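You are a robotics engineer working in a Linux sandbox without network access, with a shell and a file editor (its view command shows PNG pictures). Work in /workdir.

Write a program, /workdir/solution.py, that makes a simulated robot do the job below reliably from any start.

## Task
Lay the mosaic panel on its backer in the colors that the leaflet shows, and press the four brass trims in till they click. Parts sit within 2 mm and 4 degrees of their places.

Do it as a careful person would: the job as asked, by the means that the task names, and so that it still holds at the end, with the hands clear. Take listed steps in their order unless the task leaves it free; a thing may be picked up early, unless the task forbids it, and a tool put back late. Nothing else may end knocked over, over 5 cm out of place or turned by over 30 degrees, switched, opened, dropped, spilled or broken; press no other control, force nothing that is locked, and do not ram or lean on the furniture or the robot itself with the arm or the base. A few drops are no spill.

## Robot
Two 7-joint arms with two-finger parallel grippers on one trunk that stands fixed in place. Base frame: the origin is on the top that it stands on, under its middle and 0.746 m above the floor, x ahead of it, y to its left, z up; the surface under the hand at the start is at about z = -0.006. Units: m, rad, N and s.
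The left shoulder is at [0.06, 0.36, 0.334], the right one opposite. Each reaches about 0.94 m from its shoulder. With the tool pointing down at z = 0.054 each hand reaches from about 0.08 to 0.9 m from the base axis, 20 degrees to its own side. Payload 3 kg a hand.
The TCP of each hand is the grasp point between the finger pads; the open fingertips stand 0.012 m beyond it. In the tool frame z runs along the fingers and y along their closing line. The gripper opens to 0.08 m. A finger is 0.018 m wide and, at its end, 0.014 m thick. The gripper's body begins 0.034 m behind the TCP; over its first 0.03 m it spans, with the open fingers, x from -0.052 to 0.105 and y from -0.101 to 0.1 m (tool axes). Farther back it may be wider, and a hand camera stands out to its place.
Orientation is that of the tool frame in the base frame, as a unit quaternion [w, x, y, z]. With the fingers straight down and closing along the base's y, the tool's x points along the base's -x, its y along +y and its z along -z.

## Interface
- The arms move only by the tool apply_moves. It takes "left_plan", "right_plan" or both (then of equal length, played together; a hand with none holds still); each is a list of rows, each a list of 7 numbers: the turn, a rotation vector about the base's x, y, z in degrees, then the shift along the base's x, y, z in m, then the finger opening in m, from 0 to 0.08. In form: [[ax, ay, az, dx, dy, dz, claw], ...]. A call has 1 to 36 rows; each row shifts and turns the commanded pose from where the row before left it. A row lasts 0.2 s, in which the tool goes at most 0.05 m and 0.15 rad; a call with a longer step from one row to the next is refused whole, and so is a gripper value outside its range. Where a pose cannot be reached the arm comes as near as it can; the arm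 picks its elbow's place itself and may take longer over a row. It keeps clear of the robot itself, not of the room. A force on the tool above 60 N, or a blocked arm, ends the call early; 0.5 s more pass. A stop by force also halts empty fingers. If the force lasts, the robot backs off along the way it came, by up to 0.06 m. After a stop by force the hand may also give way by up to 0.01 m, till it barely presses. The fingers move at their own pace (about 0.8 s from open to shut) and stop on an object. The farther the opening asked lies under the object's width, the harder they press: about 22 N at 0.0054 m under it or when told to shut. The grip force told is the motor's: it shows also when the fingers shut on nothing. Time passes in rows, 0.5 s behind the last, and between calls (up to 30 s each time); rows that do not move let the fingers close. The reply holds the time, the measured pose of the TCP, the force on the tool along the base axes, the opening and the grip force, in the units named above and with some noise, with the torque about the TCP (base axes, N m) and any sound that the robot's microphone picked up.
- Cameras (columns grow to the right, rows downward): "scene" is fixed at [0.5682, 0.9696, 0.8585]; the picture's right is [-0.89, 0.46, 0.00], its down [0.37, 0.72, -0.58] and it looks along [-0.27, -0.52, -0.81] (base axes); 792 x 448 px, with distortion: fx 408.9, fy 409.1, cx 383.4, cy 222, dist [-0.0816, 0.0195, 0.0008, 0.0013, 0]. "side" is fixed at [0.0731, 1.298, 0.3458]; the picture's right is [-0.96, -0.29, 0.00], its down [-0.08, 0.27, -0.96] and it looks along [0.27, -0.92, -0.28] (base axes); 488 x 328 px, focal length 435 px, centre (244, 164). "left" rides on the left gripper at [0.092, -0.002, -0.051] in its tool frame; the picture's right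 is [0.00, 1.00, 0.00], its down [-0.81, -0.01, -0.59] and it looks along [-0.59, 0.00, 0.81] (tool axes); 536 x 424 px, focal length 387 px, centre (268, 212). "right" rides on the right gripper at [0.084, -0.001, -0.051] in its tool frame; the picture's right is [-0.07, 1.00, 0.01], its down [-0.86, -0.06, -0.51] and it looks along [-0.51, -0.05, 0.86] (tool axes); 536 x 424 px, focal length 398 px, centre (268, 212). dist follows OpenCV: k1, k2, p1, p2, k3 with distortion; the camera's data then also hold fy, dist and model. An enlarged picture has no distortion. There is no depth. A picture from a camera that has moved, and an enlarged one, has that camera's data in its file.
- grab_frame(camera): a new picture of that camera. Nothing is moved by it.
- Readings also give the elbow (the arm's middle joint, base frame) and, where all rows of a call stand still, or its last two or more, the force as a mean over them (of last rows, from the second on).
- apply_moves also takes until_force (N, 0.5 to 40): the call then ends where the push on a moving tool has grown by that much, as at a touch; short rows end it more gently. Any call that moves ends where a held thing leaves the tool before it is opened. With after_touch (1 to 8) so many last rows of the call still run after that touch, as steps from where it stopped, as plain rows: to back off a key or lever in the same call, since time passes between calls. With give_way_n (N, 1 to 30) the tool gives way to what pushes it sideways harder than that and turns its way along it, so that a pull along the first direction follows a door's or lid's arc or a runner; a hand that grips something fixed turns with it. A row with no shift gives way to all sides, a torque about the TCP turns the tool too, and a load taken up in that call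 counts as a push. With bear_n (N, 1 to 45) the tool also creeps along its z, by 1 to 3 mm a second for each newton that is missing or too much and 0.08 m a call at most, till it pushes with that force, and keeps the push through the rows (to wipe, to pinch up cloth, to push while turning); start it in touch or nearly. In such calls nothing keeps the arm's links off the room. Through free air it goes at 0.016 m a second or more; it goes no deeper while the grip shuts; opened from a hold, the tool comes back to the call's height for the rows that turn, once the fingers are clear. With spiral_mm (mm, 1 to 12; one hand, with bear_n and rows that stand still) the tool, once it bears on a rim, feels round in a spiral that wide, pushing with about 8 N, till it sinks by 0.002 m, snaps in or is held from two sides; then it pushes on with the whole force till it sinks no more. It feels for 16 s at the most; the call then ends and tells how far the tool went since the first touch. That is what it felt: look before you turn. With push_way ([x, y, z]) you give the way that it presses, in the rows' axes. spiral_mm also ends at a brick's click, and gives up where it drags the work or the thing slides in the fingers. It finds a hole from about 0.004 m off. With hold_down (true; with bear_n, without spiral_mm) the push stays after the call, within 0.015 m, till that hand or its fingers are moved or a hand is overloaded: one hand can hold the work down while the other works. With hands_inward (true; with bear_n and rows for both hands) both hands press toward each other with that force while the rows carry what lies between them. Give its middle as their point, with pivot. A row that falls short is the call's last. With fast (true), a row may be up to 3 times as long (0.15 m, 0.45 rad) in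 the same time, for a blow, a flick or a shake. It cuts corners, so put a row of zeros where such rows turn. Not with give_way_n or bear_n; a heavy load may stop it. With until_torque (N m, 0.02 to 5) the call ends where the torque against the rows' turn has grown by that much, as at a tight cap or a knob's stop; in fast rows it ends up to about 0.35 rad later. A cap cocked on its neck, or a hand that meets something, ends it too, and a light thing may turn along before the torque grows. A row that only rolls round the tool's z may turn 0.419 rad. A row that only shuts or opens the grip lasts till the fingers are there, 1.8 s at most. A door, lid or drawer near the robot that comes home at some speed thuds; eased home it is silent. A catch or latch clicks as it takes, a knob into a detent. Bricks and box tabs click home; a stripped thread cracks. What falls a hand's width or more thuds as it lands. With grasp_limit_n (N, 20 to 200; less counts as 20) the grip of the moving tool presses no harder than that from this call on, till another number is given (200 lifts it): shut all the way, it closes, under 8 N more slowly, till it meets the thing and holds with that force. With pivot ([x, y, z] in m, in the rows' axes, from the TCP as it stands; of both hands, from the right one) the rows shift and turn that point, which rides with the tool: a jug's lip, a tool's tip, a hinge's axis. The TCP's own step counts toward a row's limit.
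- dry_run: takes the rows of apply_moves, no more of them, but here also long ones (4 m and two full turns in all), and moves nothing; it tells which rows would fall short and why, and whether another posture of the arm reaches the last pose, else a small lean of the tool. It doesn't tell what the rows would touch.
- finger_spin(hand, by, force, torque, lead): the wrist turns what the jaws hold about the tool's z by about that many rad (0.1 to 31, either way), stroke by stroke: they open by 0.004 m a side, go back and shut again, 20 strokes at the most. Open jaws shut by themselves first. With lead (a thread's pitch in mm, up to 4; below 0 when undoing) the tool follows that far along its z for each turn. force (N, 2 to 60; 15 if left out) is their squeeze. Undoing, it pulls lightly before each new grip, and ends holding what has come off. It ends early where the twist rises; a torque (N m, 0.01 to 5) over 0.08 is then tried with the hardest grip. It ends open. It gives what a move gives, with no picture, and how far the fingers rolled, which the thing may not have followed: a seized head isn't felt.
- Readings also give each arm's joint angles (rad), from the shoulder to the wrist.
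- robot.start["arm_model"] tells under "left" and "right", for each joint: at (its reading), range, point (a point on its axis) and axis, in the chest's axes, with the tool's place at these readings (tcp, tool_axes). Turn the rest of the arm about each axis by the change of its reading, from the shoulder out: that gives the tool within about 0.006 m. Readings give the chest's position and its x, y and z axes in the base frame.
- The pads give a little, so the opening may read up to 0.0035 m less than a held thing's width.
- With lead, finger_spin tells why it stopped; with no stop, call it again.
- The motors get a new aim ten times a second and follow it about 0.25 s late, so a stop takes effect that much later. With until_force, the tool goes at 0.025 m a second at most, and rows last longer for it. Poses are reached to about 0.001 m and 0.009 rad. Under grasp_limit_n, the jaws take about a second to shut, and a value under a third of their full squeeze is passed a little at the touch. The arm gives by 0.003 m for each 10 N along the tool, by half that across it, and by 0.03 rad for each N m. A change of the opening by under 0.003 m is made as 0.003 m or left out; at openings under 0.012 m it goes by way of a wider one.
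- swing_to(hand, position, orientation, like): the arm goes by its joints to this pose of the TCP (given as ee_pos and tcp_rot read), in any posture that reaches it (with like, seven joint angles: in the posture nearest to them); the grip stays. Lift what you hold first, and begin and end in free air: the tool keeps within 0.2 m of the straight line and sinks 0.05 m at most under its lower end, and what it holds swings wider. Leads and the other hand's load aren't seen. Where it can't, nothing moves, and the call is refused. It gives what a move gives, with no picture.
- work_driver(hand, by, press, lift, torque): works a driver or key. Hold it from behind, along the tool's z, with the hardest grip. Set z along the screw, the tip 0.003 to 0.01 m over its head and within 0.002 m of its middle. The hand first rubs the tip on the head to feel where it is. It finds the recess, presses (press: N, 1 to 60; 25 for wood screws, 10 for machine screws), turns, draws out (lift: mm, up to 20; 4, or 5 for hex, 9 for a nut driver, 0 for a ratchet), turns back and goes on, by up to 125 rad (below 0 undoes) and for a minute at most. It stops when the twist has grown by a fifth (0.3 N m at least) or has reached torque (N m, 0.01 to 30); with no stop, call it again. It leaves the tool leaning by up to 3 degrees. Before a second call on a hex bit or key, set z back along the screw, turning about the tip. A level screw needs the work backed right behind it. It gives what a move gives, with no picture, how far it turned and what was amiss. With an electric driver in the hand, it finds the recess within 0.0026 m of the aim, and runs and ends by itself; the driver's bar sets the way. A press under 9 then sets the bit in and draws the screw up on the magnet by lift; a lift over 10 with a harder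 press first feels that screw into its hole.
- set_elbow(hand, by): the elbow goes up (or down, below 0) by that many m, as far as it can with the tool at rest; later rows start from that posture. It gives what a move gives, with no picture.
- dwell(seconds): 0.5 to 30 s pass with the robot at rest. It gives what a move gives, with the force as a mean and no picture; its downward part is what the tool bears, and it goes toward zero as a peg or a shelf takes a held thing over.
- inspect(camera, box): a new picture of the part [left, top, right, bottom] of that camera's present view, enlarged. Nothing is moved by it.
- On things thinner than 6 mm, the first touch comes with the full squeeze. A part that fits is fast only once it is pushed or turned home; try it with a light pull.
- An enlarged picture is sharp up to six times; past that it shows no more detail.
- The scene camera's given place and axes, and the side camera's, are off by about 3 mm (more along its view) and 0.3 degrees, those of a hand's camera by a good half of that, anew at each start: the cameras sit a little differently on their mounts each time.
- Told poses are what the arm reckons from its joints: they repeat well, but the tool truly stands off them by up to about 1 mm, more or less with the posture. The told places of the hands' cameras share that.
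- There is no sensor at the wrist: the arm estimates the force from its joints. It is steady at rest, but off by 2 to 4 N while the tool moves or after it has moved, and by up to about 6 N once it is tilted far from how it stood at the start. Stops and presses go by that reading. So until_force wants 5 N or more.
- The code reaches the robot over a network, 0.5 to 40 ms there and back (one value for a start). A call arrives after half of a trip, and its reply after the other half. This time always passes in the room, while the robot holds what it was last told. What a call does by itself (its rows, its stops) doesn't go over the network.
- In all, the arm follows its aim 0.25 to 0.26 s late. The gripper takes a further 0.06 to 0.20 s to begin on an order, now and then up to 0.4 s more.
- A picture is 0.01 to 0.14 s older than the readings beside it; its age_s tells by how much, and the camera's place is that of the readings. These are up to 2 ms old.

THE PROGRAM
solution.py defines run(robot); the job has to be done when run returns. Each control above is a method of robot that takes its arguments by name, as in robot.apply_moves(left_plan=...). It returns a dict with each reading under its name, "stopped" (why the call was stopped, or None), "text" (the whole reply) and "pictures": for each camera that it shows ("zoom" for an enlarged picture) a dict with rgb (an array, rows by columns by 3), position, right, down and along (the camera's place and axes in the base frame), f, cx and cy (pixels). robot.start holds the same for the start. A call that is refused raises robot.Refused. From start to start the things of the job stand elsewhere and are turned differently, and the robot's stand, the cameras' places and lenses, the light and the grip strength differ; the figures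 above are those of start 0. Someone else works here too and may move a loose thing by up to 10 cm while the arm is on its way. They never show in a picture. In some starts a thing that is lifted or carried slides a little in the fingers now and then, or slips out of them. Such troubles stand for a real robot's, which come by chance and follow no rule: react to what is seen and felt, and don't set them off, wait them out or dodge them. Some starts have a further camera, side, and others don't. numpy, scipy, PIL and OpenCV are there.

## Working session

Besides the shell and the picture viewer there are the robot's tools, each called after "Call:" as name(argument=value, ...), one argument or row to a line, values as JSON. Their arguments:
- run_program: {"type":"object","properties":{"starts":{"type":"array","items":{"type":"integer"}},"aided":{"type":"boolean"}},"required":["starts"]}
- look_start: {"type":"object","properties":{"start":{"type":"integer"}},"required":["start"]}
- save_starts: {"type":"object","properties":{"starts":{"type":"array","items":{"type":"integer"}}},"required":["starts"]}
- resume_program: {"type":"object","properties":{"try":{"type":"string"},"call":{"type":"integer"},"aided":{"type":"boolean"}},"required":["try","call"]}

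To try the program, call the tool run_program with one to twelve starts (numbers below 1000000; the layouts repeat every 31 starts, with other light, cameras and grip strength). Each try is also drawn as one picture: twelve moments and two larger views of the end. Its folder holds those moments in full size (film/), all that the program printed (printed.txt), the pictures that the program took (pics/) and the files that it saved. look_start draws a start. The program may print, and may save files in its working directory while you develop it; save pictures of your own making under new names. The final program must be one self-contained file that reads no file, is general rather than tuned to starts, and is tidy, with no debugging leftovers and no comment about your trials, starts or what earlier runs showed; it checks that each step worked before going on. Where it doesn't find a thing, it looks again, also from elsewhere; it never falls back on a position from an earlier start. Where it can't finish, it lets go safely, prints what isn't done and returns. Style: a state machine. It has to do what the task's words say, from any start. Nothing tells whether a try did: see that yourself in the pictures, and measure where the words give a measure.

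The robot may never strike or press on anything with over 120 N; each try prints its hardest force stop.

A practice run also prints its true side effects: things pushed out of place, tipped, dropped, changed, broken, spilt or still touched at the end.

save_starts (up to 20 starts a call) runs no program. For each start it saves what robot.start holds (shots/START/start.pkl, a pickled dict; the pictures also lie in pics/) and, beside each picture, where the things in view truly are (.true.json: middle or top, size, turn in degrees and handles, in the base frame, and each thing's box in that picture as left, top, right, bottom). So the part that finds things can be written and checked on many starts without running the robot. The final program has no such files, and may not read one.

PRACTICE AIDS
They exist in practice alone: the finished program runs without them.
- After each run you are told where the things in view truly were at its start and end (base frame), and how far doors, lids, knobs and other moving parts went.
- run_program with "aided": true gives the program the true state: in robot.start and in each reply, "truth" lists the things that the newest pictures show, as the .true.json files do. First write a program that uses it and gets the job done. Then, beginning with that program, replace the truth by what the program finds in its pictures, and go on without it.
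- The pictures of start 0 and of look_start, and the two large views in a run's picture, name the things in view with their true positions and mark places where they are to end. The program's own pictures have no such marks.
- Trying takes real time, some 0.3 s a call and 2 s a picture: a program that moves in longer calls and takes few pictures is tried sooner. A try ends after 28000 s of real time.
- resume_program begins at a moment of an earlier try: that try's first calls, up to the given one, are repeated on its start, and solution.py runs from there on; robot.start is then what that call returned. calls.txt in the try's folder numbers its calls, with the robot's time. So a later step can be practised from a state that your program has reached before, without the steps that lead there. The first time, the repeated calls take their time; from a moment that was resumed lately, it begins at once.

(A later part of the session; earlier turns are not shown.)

```bash
cd /workdir && cat src/a_base.py src/c_motion.py src/d_kit.py
```

```text
"""Lays the mosaic panel as its leaflet shows it and presses the four brass trims home.

The file has five parts: geometry, arm kinematics, vision, planning, and the
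state machine (class Job) that does the work. Units are m, rad, N and s.
"""
import itertools
from collections import Counter
from contextlib import suppress
from dataclasses import dataclass, replace
from functools import cache

import cv2
import numpy as np
from scipy import ndimage
from scipy.optimize import linear_sum_assignment
from scipy.sparse.csgraph import dijkstra
from scipy.spatial.transform import Rotation

MM = 1e-3
UP = np.array([0.0, 0.0, 1.0])
HANDS = ("left", "right")


# --------------------------------------------------------------------------
# Geometry
# --------------------------------------------------------------------------

def turn(vector):
    """Rotation matrix of a rotation vector."""
    return cv2.Rodrigues(np.asarray(vector, float))[0]


def turn_z(angle):
    c, s = np.cos(angle), np.sin(angle)
    return np.array([[c, -s, 0.0], [s, c, 0.0], [0.0, 0.0, 1.0]])


def turn_vector(rot):
    return Rotation.from_matrix(rot).as_rotvec()


def wrap(angle, period=2 * np.pi):
    return (angle + period / 2) % period - period / 2


@dataclass(frozen=True, eq=False)
class Pose:
    pos: np.ndarray
    rot: np.ndarray

    def __mul__(self, other):
        return Pose(self.pos + self.rot @ other.pos, self.rot @ other.rot)

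    def inverse(self):
        return Pose(-self.rot.T @ self.pos, self.rot.T)

    def to_world(self, points):
        return np.asarray(points) @ self.rot.T + self.pos

    def to_local(self, points):
        return (np.asarray(points) - self.pos) @ self.rot

    def shifted(self, by):
        return Pose(self.pos + by, self.rot)

    def raised(self, by):
        return self.shifted(by * UP)

    def nudged(self, step):
        """Shifted by step[:3] and turned by step[3:6], both in its own axes."""
        return self * Pose(np.asarray(step[:3], float), turn(step[3:6]))

    @property
    def yaw(self):
        return float(np.arctan2(self.rot[1, 0], self.rot[0, 0]))

    @property
    def tilt(self):
        return float(np.arccos(min(1.0, abs(self.rot[2, 2]))))


def flat_pose(x, y, z, yaw):
    return Pose(np.array([x, y, z], float), turn_z(yaw))


def tool_pose(pos, yaw, lean=0.0):
    """Fingers down, the camera's side facing yaw; lean tips the wrist toward that side."""
    return Pose(np.asarray(pos, float), turn_z(yaw) @ turn([0, lean, 0]) @ np.diag([1.0, -1.0, -1.0]))


def grid(pose, half_x, half_y, step):
    """Points that cover a rectangle in the pose's x-y plane; rows run along y, columns along x."""
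    nx, ny = int(half_x / step), int(half_y / step)
    x, y = np.meshgrid(np.arange(-nx, nx + 1) * step, np.arange(-ny, ny + 1) * step)
    return pose.to_world(np.stack([x, y, 0 * x], -1))


CORNERS = np.array(list(itertools.product((-0.5, 0.5), repeat=3)))


@dataclass(frozen=True, eq=False)
class Box:
    """A cuboid about its middle: x is its length, y its width, z its height."""
    pose: Pose
    size: np.ndarray

    def corners(self):
        return self.pose.to_world(CORNERS * self.size)

    def grown(self, margin):
        return Box(self.pose, self.size + 2 * np.asarray(margin))

    def shifted(self, by):
        return Box(self.pose.shifted(by), self.size)

    def levelled(self):
        return Box(flat_pose(*self.pose.pos, self.pose.yaw), self.size)

    @property
    def top(self):
        return float(self.corners()[:, 2].max())

    @property
    def bottom(self):
        return float(self.corners()[:, 2].min())

    def gap(self, other):
        """Clearance between two level boxes seen from above (below 0: they overlap)."""
        axes = np.hstack([self.pose.rot[:2, :2], other.pose.rot[:2, :2]])
        halves = np.concatenate([self.size[:2], other.size[:2]]) / 2
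        return float((np.abs((other.pose.pos - self.pose.pos)[:2] @ axes) - halves @ np.abs(axes.T @ axes)).max())

    def contains(self, points):
        return np.all(np.abs(self.pose.to_local(points)) < self.size / 2, -1)

    def hides(self, eye, points):
        """Which of the points lie in or behind the box as seen from the eye."""
        start = self.pose.to_local(eye)
        way = self.pose.to_local(points) - start + 1e-12
        t1, t2 = (-self.size / 2 - start) / way, (self.size / 2 - start) / way
        enter, leave = np.minimum(t1, t2).max(-1), np.maximum(t1, t2).min(-1)
        return (enter < leave) & (enter < 1) & (leave > 0)


# The camera mast between the arms, as balls (x, y, z, radius).
MAST_BALLS = np.array([[0, 0, 0.03, 0.056], [0.042, 0, 0.095, 0.04], [-0.07, 0, 0.1, 0.05]]
                      + [[-0.1 * z, 0, z, 0.022] for z in np.arange(0.13, 0.9, 0.05)])
STAND_TOP, STAND_SLOPE, STAND_RECESS = 0.31, 0.45, 0.032    # outline that covers a leaflet stand, front or back
NEIGHBOURS_TOP = 0.18                                       # covers the things of the jobs on either side
PASSING_HEIGHT = 0.038                                      # over the table: clears the finished panel
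GIVE = 0.33 * MM                                            # of the arm, for each newton
PARKED = np.array([-1.3, -0.2, 0.0, 2.0, 0.0, 1.34, -1.3])


class Setback(Exception):
    """A step did not work out; the state machine looks again and tries anew."""


class OutOfReach(Setback):
    """An arm cannot go where it was meant to."""


def shortest_way(nodes, passable):
    """The postures on the quickest way from the first node to the second, or None."""
    cost = np.abs(nodes[:, None] - nodes).max(2) + 0.6
    verdict = cache(lambda a, b: passable(nodes[a], nodes[b]))
    while True:
        distance, before = dijkstra(cost, indices=0, return_predecessors=True)
        if np.isinf(distance[1]):
            return None
        way = [1]
        while way[0] != 0:
            way.insert(0, int(before[way[0]]))
        blocked = next((leg for leg in itertools.pairwise(way) if not verdict(*leg)), None)
        if blocked is None:
            return nodes[way[1:]]
        cost[blocked] = np.inf


class Room:
    """What the arms must keep clear of: the table, the stands behind the work, other jobs, the robot."""

    def __init__(self):
        self.table, self.middle = 0.0, 0.1        # the table's height, and the y of the middle of this job's place
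        self.foot_y, self.foot_x = np.array([0.0]), np.array([0.40])

    def foot(self, y):
        """How far ahead the stands begin."""
        return np.interp(y, self.foot_y, self.foot_x)

    def stand_gap(self, box):
        """How far before the stands a box lies."""
        x, y, _ = box.corners().T
        return float((self.foot(y) - x).min())

    def clearance(self, model, q, load, other, other_q):
        """Room to spare for each posture in q, with a load in the hand and the other arm in posture other_q."""
        centres, radii = model.balls(q, load)
        x, y, z = centres[..., 0], centres[..., 1], centres[..., 2] - self.table
        ahead = self.foot(y) + np.minimum(STAND_SLOPE * z, STAND_RECESS) - x
        aside = np.clip(np.abs(y - self.middle) - 0.58, 0, NEIGHBOURS_TOP / 2) * 2
        above = np.where((radii > 0) | (aside > 0), z - aside - 0.022, np.inf)
        spare = (np.minimum(np.maximum(ahead, z - STAND_TOP), above) - radii).min(1)
        other_centres, other_radii = other.balls(other_q, None)
        fixed = np.vstack([np.c_[other_centres[0], other_radii], MAST_BALLS])
        feet = np.vstack([model.foot_balls(), other.foot_balls()])
        for balls, first, margin in ((fixed, 0, 0.012), (feet, 11, 0)):
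            mine = centres[:, first:]
            squared = (mine ** 2).sum(2)[..., None] - 2 * mine @ balls[:, :3].T + (balls[:, :3] ** 2).sum(1)
            gaps = np.sqrt(np.abs(squared)) - radii[first:, None] - balls[:, 3]
            spare = np.minimum(spare, gaps.min((1, 2)) - margin)
        gaps = np.linalg.norm(centres[:, 17:, None] - centres[:, None, :6], axis=3) - radii[17:, None] - radii[:6]
        return np.minimum(spare, gaps.min((1, 2)) - 0.012)


class Arm:
    """Moves one arm and keeps its newest readings."""

    def __init__(self, robot, name, room):
        start = robot.start
        chest = Pose(np.array(start["chest position"]), np.array(start["chest axes"]).T)
        self.robot, self.name, self.room = robot, name, room
        self.model = ArmModel(start["arm_model"][name], chest)
        self.other = None
        self.reply = start
        self.opening = FULL_OPEN
        self.load = None                              # the held part as a box in the tool frame
        self.camera = self.pose.inverse() * camera_pose(start["pictures"][name])
        self.mount = Pose(np.zeros(3), np.eye(3))     # the camera's true pose in its told one
        self.clicked = False                          # a click was heard since this was last reset
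        self.barred = np.zeros((0, 7))                # postures that the arm could not get to

    @property
    def pose(self):
        w, x, y, z = self.reply[self.name + "_tcp_rot"]
        return Pose(np.array(self.reply[self.name + "_ee_pos"]), Rotation.from_quat([x, y, z, w]).as_matrix())

    @property
    def joints(self):
        return np.array(self.reply[self.name + "_joint angles"])

    @property
    def width(self):
        return self.reply[self.name + "_gripper_width"]

    @property
    def tip(self):
        """The height of the fingertips."""
        return float(self.pose.to_world(TIP * UP)[2])

    def clearance(self, q, other_q=PARKED):
        return self.room.clearance(self.model, q, self.load, self.other.model, other_q)

    def postures(self, poses, margin=0.0):
        """The postures at the last of some nearby poses from which all are reached, and their strain."""
        q = self.model.postures(poses[0])
        strain = np.zeros(len(q))
        for pose in poses:
            if len(q):
                q, reached = self.model.solve(pose.pos, pose.rot, q)
                barred = (np.abs(q[:, None] - self.barred).max(2) < 0.12).any(1)
                free = reached & ~barred & (self.clearance(q) > margin)
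                q, strain = q[free], np.maximum(strain, self.model.strain(q))[free]
        return q, strain

    def vantage(self, point, distance, yaw, lean):
        """The postures that turn the camera on a point, and their strain."""
        tool = tool_pose(point, yaw, lean)
        return self.postures([tool.shifted(point - (tool * self.camera).to_world([0, -0.12 * distance, distance]))])

    def snap(self):
        self.play(self.rows())
        picture = self.robot.grab_frame(camera=self.name)["pictures"][self.name]
        return View(picture, self.mount, [box.grown(3 * MM) for box in finger_boxes(self.pose, self.width)])

    def take(self, reply):
        self.reply = reply
        self.clicked |= any(word in str(reply.get("heard")) for word in ("click", "snap"))
        return reply["stopped"]

    # Straight moves

    def play(self, rows, **options):
        rows = [[float(v) for v in row] for row in rows]
        for first in range(0, len(rows), 36):
            if self.take(self.robot.apply_moves(**{self.name + "_plan": rows[first:first + 36]}, **options)):
                break
        return self.reply["stopped"]

    def rows(self, shift=(0, 0, 0), speed=0.15):
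        count = max(1, int(np.ceil(np.linalg.norm(shift) / (0.2 * speed))))
        return [[0, 0, 0, *np.divide(shift, count), self.opening]] * count

    def rise(self, by):
        self.play(self.rows(by * UP))

    def rise_to(self, tip):
        """Bring the fingertips to a height; after a touch the arm is sprung, so it may take a second step."""
        for _ in range(3):
            if abs(tip - self.tip) > 0.55 * MM:
                self.rise(tip - self.tip)

    def sink(self, lowest):
        """Feel down with the fingertips to a height; tells whether the hand met something on the way."""
        return bool(self.play(self.rows((lowest - self.tip) * UP, speed=0.01), until_force=6))

    def touch(self, lowest):
        """Feel down till the hand meets something; gives the height of the fingertips there."""
        if not self.sink(lowest):
            raise Setback("the fingers felt nothing under them")
        return self.tip

    def press(self, force):
        """From a touch on, press harder by that force."""
        self.play(self.rows(-force * GIVE * UP, speed=0.01))

    def set_fingers(self, opening):
        if opening != self.opening:
            self.opening = float(min(opening, FULL_OPEN))
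            self.play(self.rows())

    # Moves by the joints

    def passable(self, start, goal):
        """Whether the direct swing between two postures is free and passes over all that lies on the table."""
        q = np.linspace(start, goal, 3 + int(np.abs(goal - start).max() / 0.05))
        _, _, pos, rot = self.model.forward(q)
        low_points = np.vstack([FINGER_TIPS, self.load.corners()]) if self.load else FINGER_TIPS
        lowest = pos[:, 2] + (rot[:, 2] @ low_points.T).min(1)
        from_ends = np.linalg.norm(pos[:, None] - pos[[0, -1]], axis=2) + 0.05 * np.linalg.norm(
            rot[:, None, :, 0] - rot[[0, -1], :, 0], axis=2)
        floor = np.minimum(self.room.table + PASSING_HEIGHT, (lowest[[0, -1]] - 3 * MM + 0.3 * from_ends).min(1))
        if np.any(lowest < floor) or rot[:, 2, 2].max() > -0.6:
            return False
        spare = self.clearance(q, self.other.joints)
        return bool(np.all(spare > min(0, spare[0] - MM, spare[-1] - MM) + np.minimum(0.06 * from_ends.min(1), 0.012)))

    def steps_from(self, q, toward, chance):
        """Random postures not far from those in q, with the hand about upright; an empty hand tends upward."""
        along, twist, follow, stray = chance.uniform(0, 1, (4, len(q), 1))
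        seeds = q + 0.6 * along * (toward - q) + twist * chance.normal(0, 0.4, q.shape)
        pos, (_, _, ahead, rot) = self.model.forward(q)[2], self.model.forward(seeds)
        pos += follow * (ahead - pos) + 0.12 * stray * chance.normal(0 if self.load else UP, 1, pos.shape)
        pos[:, 2] = np.maximum(pos[:, 2], self.room.table + PASSING_HEIGHT + 0.035)
        upright = np.array([tool_pose(UP, Pose(UP, facing).yaw).rot for facing in rot])
        return self.model.solve(pos, upright, seeds, rounds=6, margin=0.06)[0]

    def detours(self, goal):
        """Sets of postures by way of which goal is reached: random trees grow from both ends till they meet."""
        trees, chance = [[[self.joints]], [[goal]]], np.random.default_rng(len(self.barred))
        for _ in range(120):
            trees.sort(key=len)
            ends, far_ends = (np.array([branch[-1] for branch in tree]) for tree in trees)
            roots = chance.integers(len(ends), size=20)
            steps = self.steps_from(ends[roots], chance.choice(far_ends, 20), chance)
            for root, q, spare in zip(roots, steps, self.clearance(steps, self.other.joints)):
                if spare > 0.01 and self.passable(ends[root], q):
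                    trees[0].append(trees[0][root] + [q])
                    far = np.linalg.norm(far_ends - q, axis=1).argmin()
                    if self.passable(q, far_ends[far]):
                        yield trees[0][-1][1:] + trees[1][far][1:]

    def way_to(self, goal):
        """Postures that lead to goal by free swings, or None."""
        if self.passable(self.joints, goal):
            return [goal]
        stops = [q for detour in itertools.islice(self.detours(goal), 6) for q in detour]
        return shortest_way(np.array([self.joints, goal, *stops]), self.passable)

    def swing(self, goal, splits=3):
        """Swing straight in the joints, in legs short enough for swing_to. Tells whether the arm got there."""
        start, pose = self.joints, self.model.pose_at(goal)
        pos = self.model.forward(np.linspace(start, goal, 9))[2]
        if np.linalg.norm(pos - np.linspace(pos[0], pos[-1], 9), axis=1).max() < 0.12:
            x, y, z, w = Rotation.from_matrix(pose.rot).as_quat().tolist()
            with suppress(self.robot.Refused):
                if self.take(self.robot.swing_to(hand=self.name, position=pose.pos.tolist(),
                                                 orientation=[w, x, y, z], like=goal.tolist())):
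                    raise Setback(self.reply["stopped"])
                return True
        return splits > 0 and self.swing((start + goal) / 2, splits - 1) and self.swing(goal, splits - 1)

    def travel(self, goal):
        way = self.way_to(goal)
        if way is None or not all(map(self.swing, way)):
            self.barred = np.vstack([self.barred, goal])
            raise OutOfReach("there is no free way for the arm")

    def park(self):
        if np.abs(self.joints - PARKED).max() > 0.2:
            self.travel(PARKED)

    def go(self, goal):
        """Travel with the other arm out of the way."""
        self.other.park()
        self.travel(goal)

    def aim(self, pose, like):
        """Go to a pose in a posture like the given one."""
        q, reached = self.model.solve(pose.pos, pose.rot, like, margin=0.01)
        if not reached[0] or self.clearance(q)[0] < -3 * MM:
            raise OutOfReach("the hand has no room there")
        self.go(q[0])


# --------------------------------------------------------------------------
# The kit. These are its proportions; its scale is measured on the backer.
# The backer's frame lies under its middle: x runs along the rows, y away from the red mark.
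# --------------------------------------------------------------------------

SIZES = {"short tile": (48, 23, 10), "medium tile": (73, 23, 10), "long tile": (98, 23, 10),
         "short trim": (131, 12, 16), "long trim": (259, 12, 16)}
SIZES = {kind: np.array(size) * MM for kind, size in SIZES.items()}
TILES = [kind for kind in SIZES if kind.endswith("tile")]
PLATE = np.array([275, 179, 12]) * MM
FIELD = np.array([231, 135]) * MM                 # the area of the tiles' pockets
ROWS, ROW_PITCH, CHANNEL, JOINT = 5, 27 * MM, 16 * MM, 4 * MM
RIB_THICK, RIB_CREST, RIB_WALL, RIB_HIGH = 3 * MM, 0.4 * MM, 1.6 * MM, 4 * MM
BEVEL, MARK = 0.5 * MM, 84 * MM

# Red, green and blue of the parts as shares of the backer's grey, and of the leaflet's inks as shares of its paper.
TINTS = {"white": (1.5, 1.5, 1.5), "black": (0.6, 0.6, 0.62), "brown": (0.97, 0.76, 0.65),
         "green": (0.7, 0.95, 0.73), "brass": (1.35, 1.1, 0.48)}
INKS = {"white": (0.92, 0.91, 0.86), "black": (0.22, 0.22, 0.23), "brown": (0.46, 0.28, 0.2),
        "green": (0.23, 0.43, 0.23)}


@dataclass(eq=False)
class Slot:
    """A place on the backer and what belongs in it."""
    kind: str
    colour: str
    x: float
    y: float
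    yaw: float
    step: int
    filled: bool = False

    def __str__(self):
        return f"{self.colour} {self.kind} of step {self.step}"

    @property
    def box(self):
        """Its part as it is to lie, in the backer's frame."""
        return Box(flat_pose(self.x, self.y, PLATE[2] + SIZES[self.kind][2] / 2, self.yaw), SIZES[self.kind])


@dataclass(eq=False)
class Part:
    """A loose tile or trim."""
    kind: str
    box: Box
    colour: str = ""
    stray: bool = False           # it lies on something other than the table
    tint: np.ndarray | None = None
    score: float = 0.0            # how clearly it was seen

    @property
    def on_side(self):
        return self.box.size.argmin() != SIZES[self.kind].argmin()

    def fits(self, slot):
        return (self.kind, self.colour) == (slot.kind, slot.colour)


@dataclass(frozen=True, eq=False)
class Backer:
    pose: Pose
    scale: float

    @property
    def box(self):
        size = (PLATE + RIB_HIGH * UP) * self.scale
        return Box(self.pose * flat_pose(0, 0, size[2] / 2, 0), size)

    def to_world(self, points):
        return self.pose.to_world(np.multiply(points, self.scale))

    def changed(self, by):
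        """Shifted by by[:3] in its own axes, turned by by[3] and grown by the share by[4]."""
        return Backer(self.pose * flat_pose(*by[:4]), self.scale * (1 + by[4]))

    def face(self):
        """Points that cover the top of the plate."""
        return self.to_world(grid(flat_pose(0, 0, PLATE[2], 0), *PLATE[:2] / 2 - MM, 4 * MM))

    def ring(self, outside):
        """Points round the plate, that far outside it."""
        corners = (PLATE / 2 + outside) * [[1, 1, 0], [-1, 1, 0], [-1, -1, 0], [1, -1, 0]]
        return self.to_world(np.linspace(corners, np.roll(corners, 1, 0), 30) + PLATE[2] * UP)

    def seat(self, slot):
        """The slot's part as it is to lie."""
        box = slot.box
        return Box(self.pose * Pose(box.pose.pos * self.scale, box.pose.rot), box.size * self.scale)


def make_slots(rows):
    """The leaflet's steps: the rows from the far one to the red mark, the short trims, the long trims."""
    slots = []
    for number, row in enumerate(rows):
        x = -FIELD[0] / 2
        for kind, colour in row:
            pitch = SIZES[kind][0] + JOINT
            slots.append(Slot(kind, colour, x + pitch / 2, (ROWS // 2 - number) * ROW_PITCH, 0.0, number + 2))
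            x += pitch
    x, y = (FIELD + CHANNEL) / 2
    slots += [Slot("short trim", "brass", side * x, 0.0, np.pi / 2, ROWS + 2) for side in (-1, 1)]
    slots += [Slot("long trim", "brass", 0.0, side * y, 0.0, ROWS + 3) for side in (-1, 1)]
    return slots


def rib_lines(slots):
    """The middle lines of the ribs, as pairs of (x, y) in the backer's frame."""
    x, y = FIELD / 2
    out_x, out_y = FIELD / 2 + CHANNEL
    lines = [((-x, at), (x, at)) for at in np.linspace(-y, y, ROWS + 1)]
    for side in (-1, 1):
        lines += [((-out_x, side * out_y), (out_x, side * out_y)),
                  ((side * x, -y), (side * x, y)), ((side * out_x, -y), (side * out_x, y))]
    for slot in slots:
        end = slot.x + (SIZES[slot.kind][0] + JOINT) / 2
        if slot.kind in TILES and end < x - JOINT:
            lines.append(((end, slot.y - ROW_PITCH / 2), (end, slot.y + ROW_PITCH / 2)))
    return np.array(lines)
```

```bash
cd /workdir && cat src/g_plan.py src/f_find.py
```

```text
# --------------------------------------------------------------------------
# Planning: which part goes in next, and what has to be moved for it
# --------------------------------------------------------------------------

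HOVER = 21 * MM                   # the hand pauses this far over its work
PLAY = 3 * MM                     # between an open finger and the part
LEANS = np.radians([0, -20, 18, -28])
ALL_ROUND = np.radians(np.arange(0, 360, 45))


@dataclass(frozen=True, eq=False)
class Move:
    """An arm takes a part to a goal on the table or in a slot, or drags a part or (with no part) the backer."""
    arm: Arm
    part: Part | None
    grip: Pose                    # the tool in the frame of the thing's box
    goal: Box
    start: np.ndarray             # the posture over the thing
    end: np.ndarray               # the posture over the goal
    cost: float
    slot: Slot | None = None
    drags: bool = False
    opening: float = 0.0          # of the fingers while they drag


def grip_pose(box, yaw, lean=0.0, along=0.0, side=0):
    """The tool in a box's frame, with the fingertips at the box's top. With a side, only one open finger is there."""
    tips = tool_pose([along, 0, (box.size[2] + FINGER_WIDE * abs(np.sin(lean))) / 2], yaw, lean)
    return tips.nudged([0, 0, 0, -0.09 * side, 0, 0]) * flat_pose(0, side * (FULL_OPEN + FINGER_THICK) / 2, -TIP, 0)


def grip_span(box, grip):
    return float(np.abs(grip.rot[:, 1]) @ box.size)


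def finger_room(box, grip):
    """The patch of table that the open fingers need."""
    size = np.array([FINGER_WIDE + 0.04 * np.sin(grip.tilt), grip_span(box, grip) + 2 * (PLAY + FINGER_THICK), 0])
    return Box(box.pose * flat_pose(*grip.pos, grip.yaw), size).grown(1.5 * MM)


def half_turns(box):
    return [box, Box(box.pose * flat_pose(0, 0, 0, np.pi), box.size)]


def sweep(box, goal):
    way = goal.pose.pos - box.pose.pos
    count = int(np.linalg.norm(way) / 0.01) + 1
    return [box.shifted(way * step / count) for step in range(1, count + 1)]


def meets(box, others, margin=0.0):
    return any(box.gap(other) < margin for other in others)


class Planner:
    """Finds the next move for the things as they lie now."""

    def __init__(self, arms, backer, laid, parts, bench):
        self.arms, self.backer, self.laid, self.parts, self.bench = arms, backer, laid, parts, bench
        self.room = arms[0].room
        self.known = {}

    def reach(self, arm, tool):
        """The postures from which an arm can come down to a pose, and their strain."""
        key = (arm, *np.round(tool.pos, 3), *np.round(tool.rot, 2).flat)
            self.known[key] = arm.postures([tool.raised(-4 * MM), tool.raised(HOVER)], MM)

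    def can_grip(self, arm, box):
        return any(len(self.reach(arm, way.pose * grip_pose(box, 0))[0]) for way in half_turns(box))

    def layers(self, slot, backer):
        """The arms that can lay a part into the slot."""
        return [arm for arm in self.arms if self.can_grip(arm, backer.seat(slot))]

    def link(self, arm, part, grip, goal, **more):
        """The move that brings a part or the backer to a goal in the easiest postures, or None."""
        pose = (part or self.backer).box.pose
        starts, start_strain = self.reach(arm, (Pose(pose.pos, goal.pose.rot) if more.get("drags") else pose) * grip)
        ends, end_strain = self.reach(arm, goal.pose * grip) if len(starts) else (starts, start_strain)
        if not len(ends):
            return None
        apart = np.abs(starts[:, None] - ends).max(2)
        cost = (start_strain + 0.2 * np.abs(starts - arm.joints).max(1))[:, None] + end_strain + 0.6 * apart
        i, j = np.unravel_index(cost.argmin(), cost.shape)
        if more.get("drags") and apart[i, j] > 0.9:
            return None
        return Move(arm, part, grip, goal, starts[i], ends[j], cost[i, j], **more)

    def best(self, part, grips, goals, **more):
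        moves = [self.link(arm, part, grip, goal, **more) for arm in self.arms for grip in grips for goal in goals]
        return min(filter(None, moves), key=lambda move: move.cost, default=None)

    def others(self, part):
        return [self.backer.box] + [other.box for other in self.parts if other is not part]

    def next_move(self, slots):
        """The next move toward filling one of these slots."""
        ready = [slot for slot in slots if self.layers(slot, self.backer)]
        if not ready:
            return self.first_step(lambda: self.slides(slots))
        pairs = [(part, slot) for slot in ready for part in self.parts if part.fits(slot)]
        if not pairs:
            raise Setback(f"no {ready[0]} is to be seen")
        moves = [self.best(part, [grip_pose(part.box, yaw) for yaw in (0, np.pi)],
                           half_turns(self.backer.seat(slot)), slot=slot)
                 for part, slot in pairs if not meets(finger_room(part.box, grip_pose(part.box, 0)), self.others(part))]
        return min(filter(None, moves), key=lambda move: move.cost, default=None) or self.first_step(
            lambda: (way for part, slot in pairs for way in self.shifts(part, self.layers(slot, self.backer), [])))

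    # Parts that have fallen onto other things

    def hold(self, part, grip):
        """How far the open fingers get down beside a part, from its top."""
        solids = self.others(part) + self.laid
        pads = finger_boxes(part.box.pose * grip, grip_span(part.box, grip) + 2 * PLAY)[:2]
        return min(pad.bottom - max([self.room.table] + [box.top for box in solids if box.gap(pad) < PLAY])
                   for pad in pads)

    def rescues(self, part, slots):
        """What can be done with a stray part, the best first: nudge it into its seat, lift it off, or shove it."""
        box, flat = part.box, part.box.levelled()
        for slot in filter(part.fits, slots):
            for seat in half_turns(self.backer.seat(slot)):
                if np.abs(seat.corners() - box.corners()).max() < 5.5 * MM and not part.on_side:
                    yield self.press_on(part, seat, slot)
        lifts = (move for hold in (5, 3, 1.8) for move, _ in self.carries(part, self.arms, [], hold * MM))
        yield next(lifts, None)
        ways = 14 * MM * np.vstack([flat.pose.rot.T[:2], -flat.pose.rot.T[:2]])
        for way in sorted(ways, key=lambda way: way @ box.pose.rot[:, 2]):
            yield self.press_on(part, flat.shifted(way))

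    # Making room. A way is a move with the patches of table that have to be free for it.

    def first_step(self, ways):
        for spare in range(4):
            if move := self.unblock(ways(), spare, [], []):
                return move
        raise Setback("there is no room to get at the next part or its place")

    def unblock(self, ways, spare, keep_free, waiting):
        """The first move of the first of the ways for which no more than spare other parts have to be moved."""
        tried = set()
        for move, patches in ways:
            blockers = tuple(part for part in self.parts if part is not move.part and meets(part.box, patches))
            if not blockers:
                return move
            if len(blockers) <= spare and blockers not in tried and not set(blockers) & set(waiting):
                tried.add(blockers)
                steps = [self.unblock(self.shifts(part, self.arms, keep_free + patches), spare - len(blockers),
                                      keep_free + patches, [*waiting, move.part]) for part in blockers]
                if all(steps):
                    return steps[0]
        return None

    def shifts(self, part, takers, keep_free):
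        """Ways to bring a part to where one of the takers can grip it squarely."""
        yield from self.carries(part, takers, keep_free)
        yield from self.drags(part, takers, keep_free)

    def spots(self, part, keep_free):
        """Free places on the table for a part, the nearest first."""
        points = grid(self.bench.pose, *self.bench.size[:2] / 2, 0.02).reshape(-1, 3)
        others, lift = self.others(part), part.box.size[2] / 2 * UP
        for point in sorted(points, key=lambda point: np.linalg.norm(point - part.box.pose.pos)):
            others.sort(key=lambda box: np.linalg.norm(box.pose.pos - point))
            for yaw in (0, np.pi / 2):
                box = Box(Pose(point + lift, turn_z(self.backer.pose.yaw + yaw)), part.box.size)
                inside = np.abs(self.bench.pose.to_local(box.corners()))[:, :2] < self.bench.size[:2] / 2
                if (inside.all() and self.room.stand_gap(box) > 0.05 and not meets(box, others, 24 * MM)
                        and not meets(box, keep_free, 6 * MM)):
                    yield box

    def carries(self, part, takers, keep_free, hold=0.0):
        box = part.box
        yaws = [0, np.pi] + [np.pi / 2, -np.pi / 2] * bool(box.size[0] + 2 * PLAY < FULL_OPEN)
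        alongs = np.array([0, 0.5, -0.5, 1, -1]) * (box.size[0] / 2 - 0.012)
        spots = None
        for lean, along in itertools.product(LEANS, alongs):
            for pair in itertools.batched(yaws, 2):
                grips = [grip_pose(box, yaw, lean, along) for yaw in pair]
                patches = [finger_room(box, grip) for grip in grips]
                hindered = self.hold(part, grips[0]) < hold if part.stray else meets(self.backer.box, patches)
                if hindered or not self.best(part, grips, [box]):
                    continue
                spots = spots or list(self.spots(part, keep_free))
                moves = (self.best(part, grips, half_turns(spot)) for spot in spots
                         if any(self.can_grip(arm, spot) for arm in takers))
                nearest = list(itertools.islice(filter(None, moves), 8))
                if nearest:
                    yield min(nearest, key=lambda move: move.cost), patches

    def press_on(self, part, goal, slot=None):
        """The move that drags a part or the backer to a goal under the fingertips, or None."""
        for side, along, lean in itertools.product((0, 1, -1), (0, 0.3, -0.3), LEANS) if part else [(0, 0, 0)]:
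            grips = [grip_pose(goal, yaw, lean, along * goal.size[0], side) for yaw in ALL_ROUND]
            if move := self.best(part, grips, [goal], slot=slot, drags=True, opening=abs(side) * FULL_OPEN):
                return move
        return None

    def drags(self, part, takers, keep_free):
        box = part.box
        outside = max(0.0, self.bench.gap(Box(box.pose, 0 * UP)))
        for distance, heading in itertools.product((0.012, 0.025, 0.04, 0.06, 0.09, 0.12, 0.16, 0.2), ALL_ROUND):
            goal = box.shifted(distance * turn_z(box.pose.yaw + heading)[:, 0])
            patches = [*sweep(box, goal), finger_room(goal, grip_pose(goal, 0)).grown(4 * MM)]
            if (meets(self.backer.box, patches, 2 * MM) or meets(goal, keep_free, 6 * MM)
                    or self.room.stand_gap(goal) < 0.02 or self.bench.gap(Box(goal.pose, 0 * UP)) > outside):
                continue
            arms = takers if any(self.can_grip(arm, box) for arm in takers) else self.arms
            if any(self.can_grip(arm, goal) for arm in arms) and (move := self.press_on(part, goal)):
                yield move, patches

    def slides(self, slots):
        """Ways to slide the backer so that the hand has room over the slots: over all, else over one."""
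        ways = sorted(itertools.product(np.arange(-7, 8) * 0.01, np.arange(-3, 4) * 0.02, [0]), key=np.linalg.norm)
        for enough, way in itertools.product((all, any), np.array(ways[1:])):
            stops = [Backer(self.backer.pose.shifted(way * (1 + more / np.linalg.norm(way))), self.backer.scale)
                     for more in (0, 5 * MM)]
            goal = stops[1].box
            if (self.room.stand_gap(goal) > min(5 * MM, self.room.stand_gap(self.backer.box))
                    and enough(all(self.layers(slot, stop) for stop in stops) for slot in slots)
                    and (move := self.press_on(None, goal))):
                yield move, [patch.grown(2 * MM) for patch in sweep(self.backer.box, goal)]

    def slides_by(self, way):
        """Ways to slide the backer by most of a way."""
        for share in (0.85, 0.7, 0.5, 0.3):
            goal = self.backer.box.shifted(share * way)
            if self.room.stand_gap(goal) > 5 * MM and (move := self.press_on(None, goal)):
                yield move, []


def find_stands(views, backer):
    """The line where the mat ends at the feet of the stands, as arrays of y and x."""
    step, (x, y, table) = 3 * MM, backer.pose.pos
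    points = grid(flat_pose(x + 0.14, y, table, 0), 0.16, 0.54, step)
    feet = []
    for view in views:
        shade = np.log((view.colours(points) + 1) / mat_colour(view, backer))
        other = (shade[..., 0] - shade[..., 1] > 0.12) | (np.abs(shade[..., 1]) > 0.5)
        seen = view.sees(points, [backer.box])
        stand = ndimage.binary_opening(ndimage.binary_fill_holes(other & seen), np.ones((16, 16)))
        first = stand.argmax(1)
        before = np.arange(len(first)), np.maximum(first - 2, 0)
        feet.append(np.where((first > 2) & view.sees(points[before]), points[0, first, 0], np.nan))
    feet = np.array(feet)
    known = np.isfinite(feet).any(0)
    if known.sum() < 30:
        raise Setback("the leaflet stands were not seen")
    foot_y, foot_x = points[known, 0, 1], np.nanmedian(feet[:, known], 0)
    slope = np.median((foot_x[25:] - foot_x[:-25]) / (foot_y[25:] - foot_y[:-25]))
    beyond = foot_x - slope * foot_y
    beyond = np.clip(ndimage.median_filter(beyond, 15), *np.median(beyond) + [-0.04, 0.04])
    return foot_y, slope * foot_y + ndimage.minimum_filter(beyond, 25) - step


def mat_colour(view, backer):
    _, y, table = aim_point(view, backer.pose.pos[2])
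    area = grid(flat_pose(backer.pose.pos[0] - 0.06, y, table, 0), 0.14, 0.25, 0.01).reshape(-1, 3)
    colour = view.usual_colour(area[np.abs(area[:, 1] - backer.pose.pos[1]) < 0.47], [backer.box])
    if colour is None:
        raise Setback("the mat is out of sight")
    return colour


def colour_gap(tint, pattern):
    """How unlike two colours are. Lightness counts little, as gloss changes it."""
    red, green, blue = np.subtract(tint, pattern)
    return float(np.linalg.norm([red - green, green - blue, (red + green + blue) / 10]))


def is_colour(tint, colour):
    """Whether a tint is near that of a colour, and nearer to it than to the others and to the backer's grey."""
    gap = colour_gap(tint, TINTS[colour])
    return gap < 0.4 and all(gap < colour_gap(tint, other) + 0.04 for other in (*TINTS.values(), (1, 1, 1)))


def top_colour(view, box):
    return view.usual_colour(grid(box.pose * flat_pose(0, 0, box.size[2] / 2, 0), *box.size[:2] * 0.35, 2 * MM))


def find_parts(view, sizes, middle, radius, grey, wanted):
    """The parts that lie on the level of the point middle and within radius of it, where wanted(box) allows them."""
    parts, high = [], np.mean([size[2] for size in sizes.values()])
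    for score, kind, pose in rectangles(view, middle + high * UP, radius, sizes, 2 * MM, 0.12, 0.55):
        box = Box(pose.raised(sizes[kind][2] / 2 - high), sizes[kind])
        if wanted(box) and all(box.gap(part.box) > -4 * MM for part in parts):
            box, fit = fit_box([view], box, 4 * MM, (5 * MM, 5 * MM, FIXED, FIXED, FIXED, 0.1))
            colour = top_colour(view, box)
            if score + fit > 1.25 and colour is not None:
                parts.append(Part(kind, box, tint=colour / grey, score=score + fit))
    return parts


def lying_shapes(view, size, middle, radius):
    """Rough boxes, with scores, for a part near a point of the table: on its bottom or side, at several heights."""
    eye = view.pose.pos
    boxes = [(shape, bottom + shape[2]) for shape in (size, size[[0, 2, 1]]) for bottom in np.arange(4) * 8 * MM]
    nearness = [1 - top / (eye - middle)[2] for _, top in boxes]
    outlines = {key: shape / nearness[key] for key, (shape, _) in enumerate(boxes)}
    for score, key, pose in rectangles(view, middle, radius, outlines, 2 * MM, 0.12, 0.3):
        shape = boxes[key][0]
        yield score, Box(Pose(eye + nearness[key] * (pose.pos - eye) - shape[2] / 2 * UP, pose.rot), shape)


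def find_stray(views, greys, size, colour, middle, radius, solids):
    """A part that may have fallen anyhow, but not into the solids, out of views from several sides: box and score."""
    def likely(box, slack):
        tints = [tint / grey for view, grey in zip(views, greys) if (tint := top_colour(view, box)) is not None]
        core = grid(box.pose, *box.size[:2] / 2 - 3 * MM, 3 * MM) - (box.size[2] / 2 - slack) * box.pose.rot[:, 2]
        return (tints and is_colour(min(tints, key=sum), colour)
                and not any(solid.contains(core).any() for solid in solids) and core[..., 2].min() > middle[2])

    guesses = sorted((guess for view in views for guess in lying_shapes(view, size, middle, radius)),
                     key=lambda guess: -guess[0])
    fits = [fit_box(views, box, 6 * MM, (5 * MM, 5 * MM, 6 * MM, 0.3, 0.01 / size[0], 0.1))
            for box in itertools.islice((box for _, box in guesses if likely(box, 9 * MM)), 40)]
    return max((fit for fit in fits if likely(fit[0], 3 * MM)), key=lambda fit: fit[1], default=(None, 0))


def fallen_part(kind, colour, box, table):
    """The part in a box that find_stray gave. Of its roll only as much is kept as a hand can follow."""
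    flat = box.levelled()
    if flat.bottom < table + 2.5 * MM:
        return Part(kind, flat.shifted((table - flat.bottom) * UP), colour)
    roll = np.arcsin(box.pose.rot[2, 1])
    excess = roll - np.clip(roll, -0.22, 0.22)
    pose = box.pose.nudged([0, 0, -abs(excess) * box.size[1] / 2, -excess, 0, 0])
    return Part(kind, Box(pose, box.size), colour, stray=True)


def merge_parts(sightings, slots):
    """One part for each of the slots that it can fill, out of sightings that may repeat or contradict each other."""
    parts = []
    for part in sorted(sightings, key=lambda part: -part.score):
        same = next((other for other in parts if part.box.gap(other.box) < -4 * MM), None)
        if same is None:
            parts.append(part)
        elif same.kind == part.kind:
            same.tint = min(same.tint, part.tint, key=sum)
    cost = np.array([[colour_gap(part.tint, TINTS[slot.colour]) - 0.2 * part.score if part.kind == slot.kind else 9
                      for slot in slots] for part in parts]).reshape(len(parts), len(slots))
    pairs = [(i, j) for i, j in zip(*linear_sum_assignment(np.minimum(cost, 0))) if cost[i, j] < 0]
    return [replace(parts[i], colour=slots[j].colour) for i, j in pairs]


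def brass_frames(rgb):
    """The corners, clockwise, of the closed brass frames in a picture."""
    rgb = cv2.GaussianBlur(rgb, (0, 0), 0.7) / np.percentile(rgb, 97, (0, 1))
    brass = (rgb[..., :2].min(2) - rgb[..., 2] > 0.24 * rgb.max(2) + 0.02).astype(np.uint8)
    brass = cv2.morphologyEx(brass, cv2.MORPH_CLOSE, np.ones((5, 5)))
    frames = []
    for contour in cv2.findContours(brass, cv2.RETR_EXTERNAL, cv2.CHAIN_APPROX_SIMPLE)[0]:
        hull = cv2.convexHull(contour)
        if cv2.contourArea(contour) > max(1500, 0.85 * cv2.contourArea(hull), 0.035 * cv2.arcLength(hull, True) ** 2):
            corners = cv2.approxPolyN(hull, 4).reshape(4, 2).astype(np.float32)
            frames.append(corners if cv2.contourArea(corners, True) > 0 else corners[::-1])
    return frames


def read_figure(rgb, corners):
    """The rows of (kind, colour) in the leaflet's figure of the finished panel, or None if it is unclear."""
    margin, half = 30, (FIELD / 2 + (CHANNEL + SIZES["long trim"][1]) / 2) / MM
    middle = half + margin
    upright = np.float32(middle + half * [[-1, -1], [1, -1], [1, 1], [-1, 1]])
    turned = np.array([cv2.warpPerspective(rgb, cv2.getPerspectiveTransform(np.roll(corners, k, 0), upright),
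                                           (2 * middle).astype(int)) for k in range(4)])

    def patch(figure, left, top, right, bottom):
        (left, top), (right, bottom) = np.round(middle + [[left, top], [right, bottom]]).astype(int)
        return figure[top:bottom, left:right]

    def mark(figure):
        red, green, blue = patch(figure, -25, half[1], 25, half[1] + 18).mean(1).T
        return np.max(red - green - np.abs(green - blue))

    figure = max(turned / np.percentile(turned[0], 80, (0, 1)), key=mark)
    layouts = [kinds for count in (3, 4) for kinds in itertools.product(TILES, repeat=count)
               if abs(sum(SIZES[kind][0] + JOINT for kind in kinds) - FIELD[0]) < MM]

    def reading(number, kinds):
        row, worst, y = [], 0.0, (number - ROWS // 2) * ROW_PITCH / MM
        joints = (np.cumsum([0] + [SIZES[kind][0] + JOINT for kind in kinds]) - FIELD[0] / 2) / MM
        for kind, (left, right) in zip(kinds, itertools.pairwise(joints)):
            inks = np.median(patch(figure, left + 9, y - 4, right - 9, y + 4), 0)
            gap, colour = min((max(colour_gap(ink, INKS[colour]) for ink in inks), colour) for colour in INKS)
            row.append((kind, colour))
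            worst = max(worst, gap)
        return worst, tuple(row)

    gaps, rows = zip(*(min(reading(number, kinds) for kinds in layouts) for number in range(ROWS)))
    return rows if max(gaps) < 0.16 and mark(figure) > 0.02 else None


def read_leaflet(view):
    """The readings of all figures of the finished panel that a view shows."""
    return [rows for corners in brass_frames(view.rgb) if (rows := read_figure(view.rgb, corners))]
```

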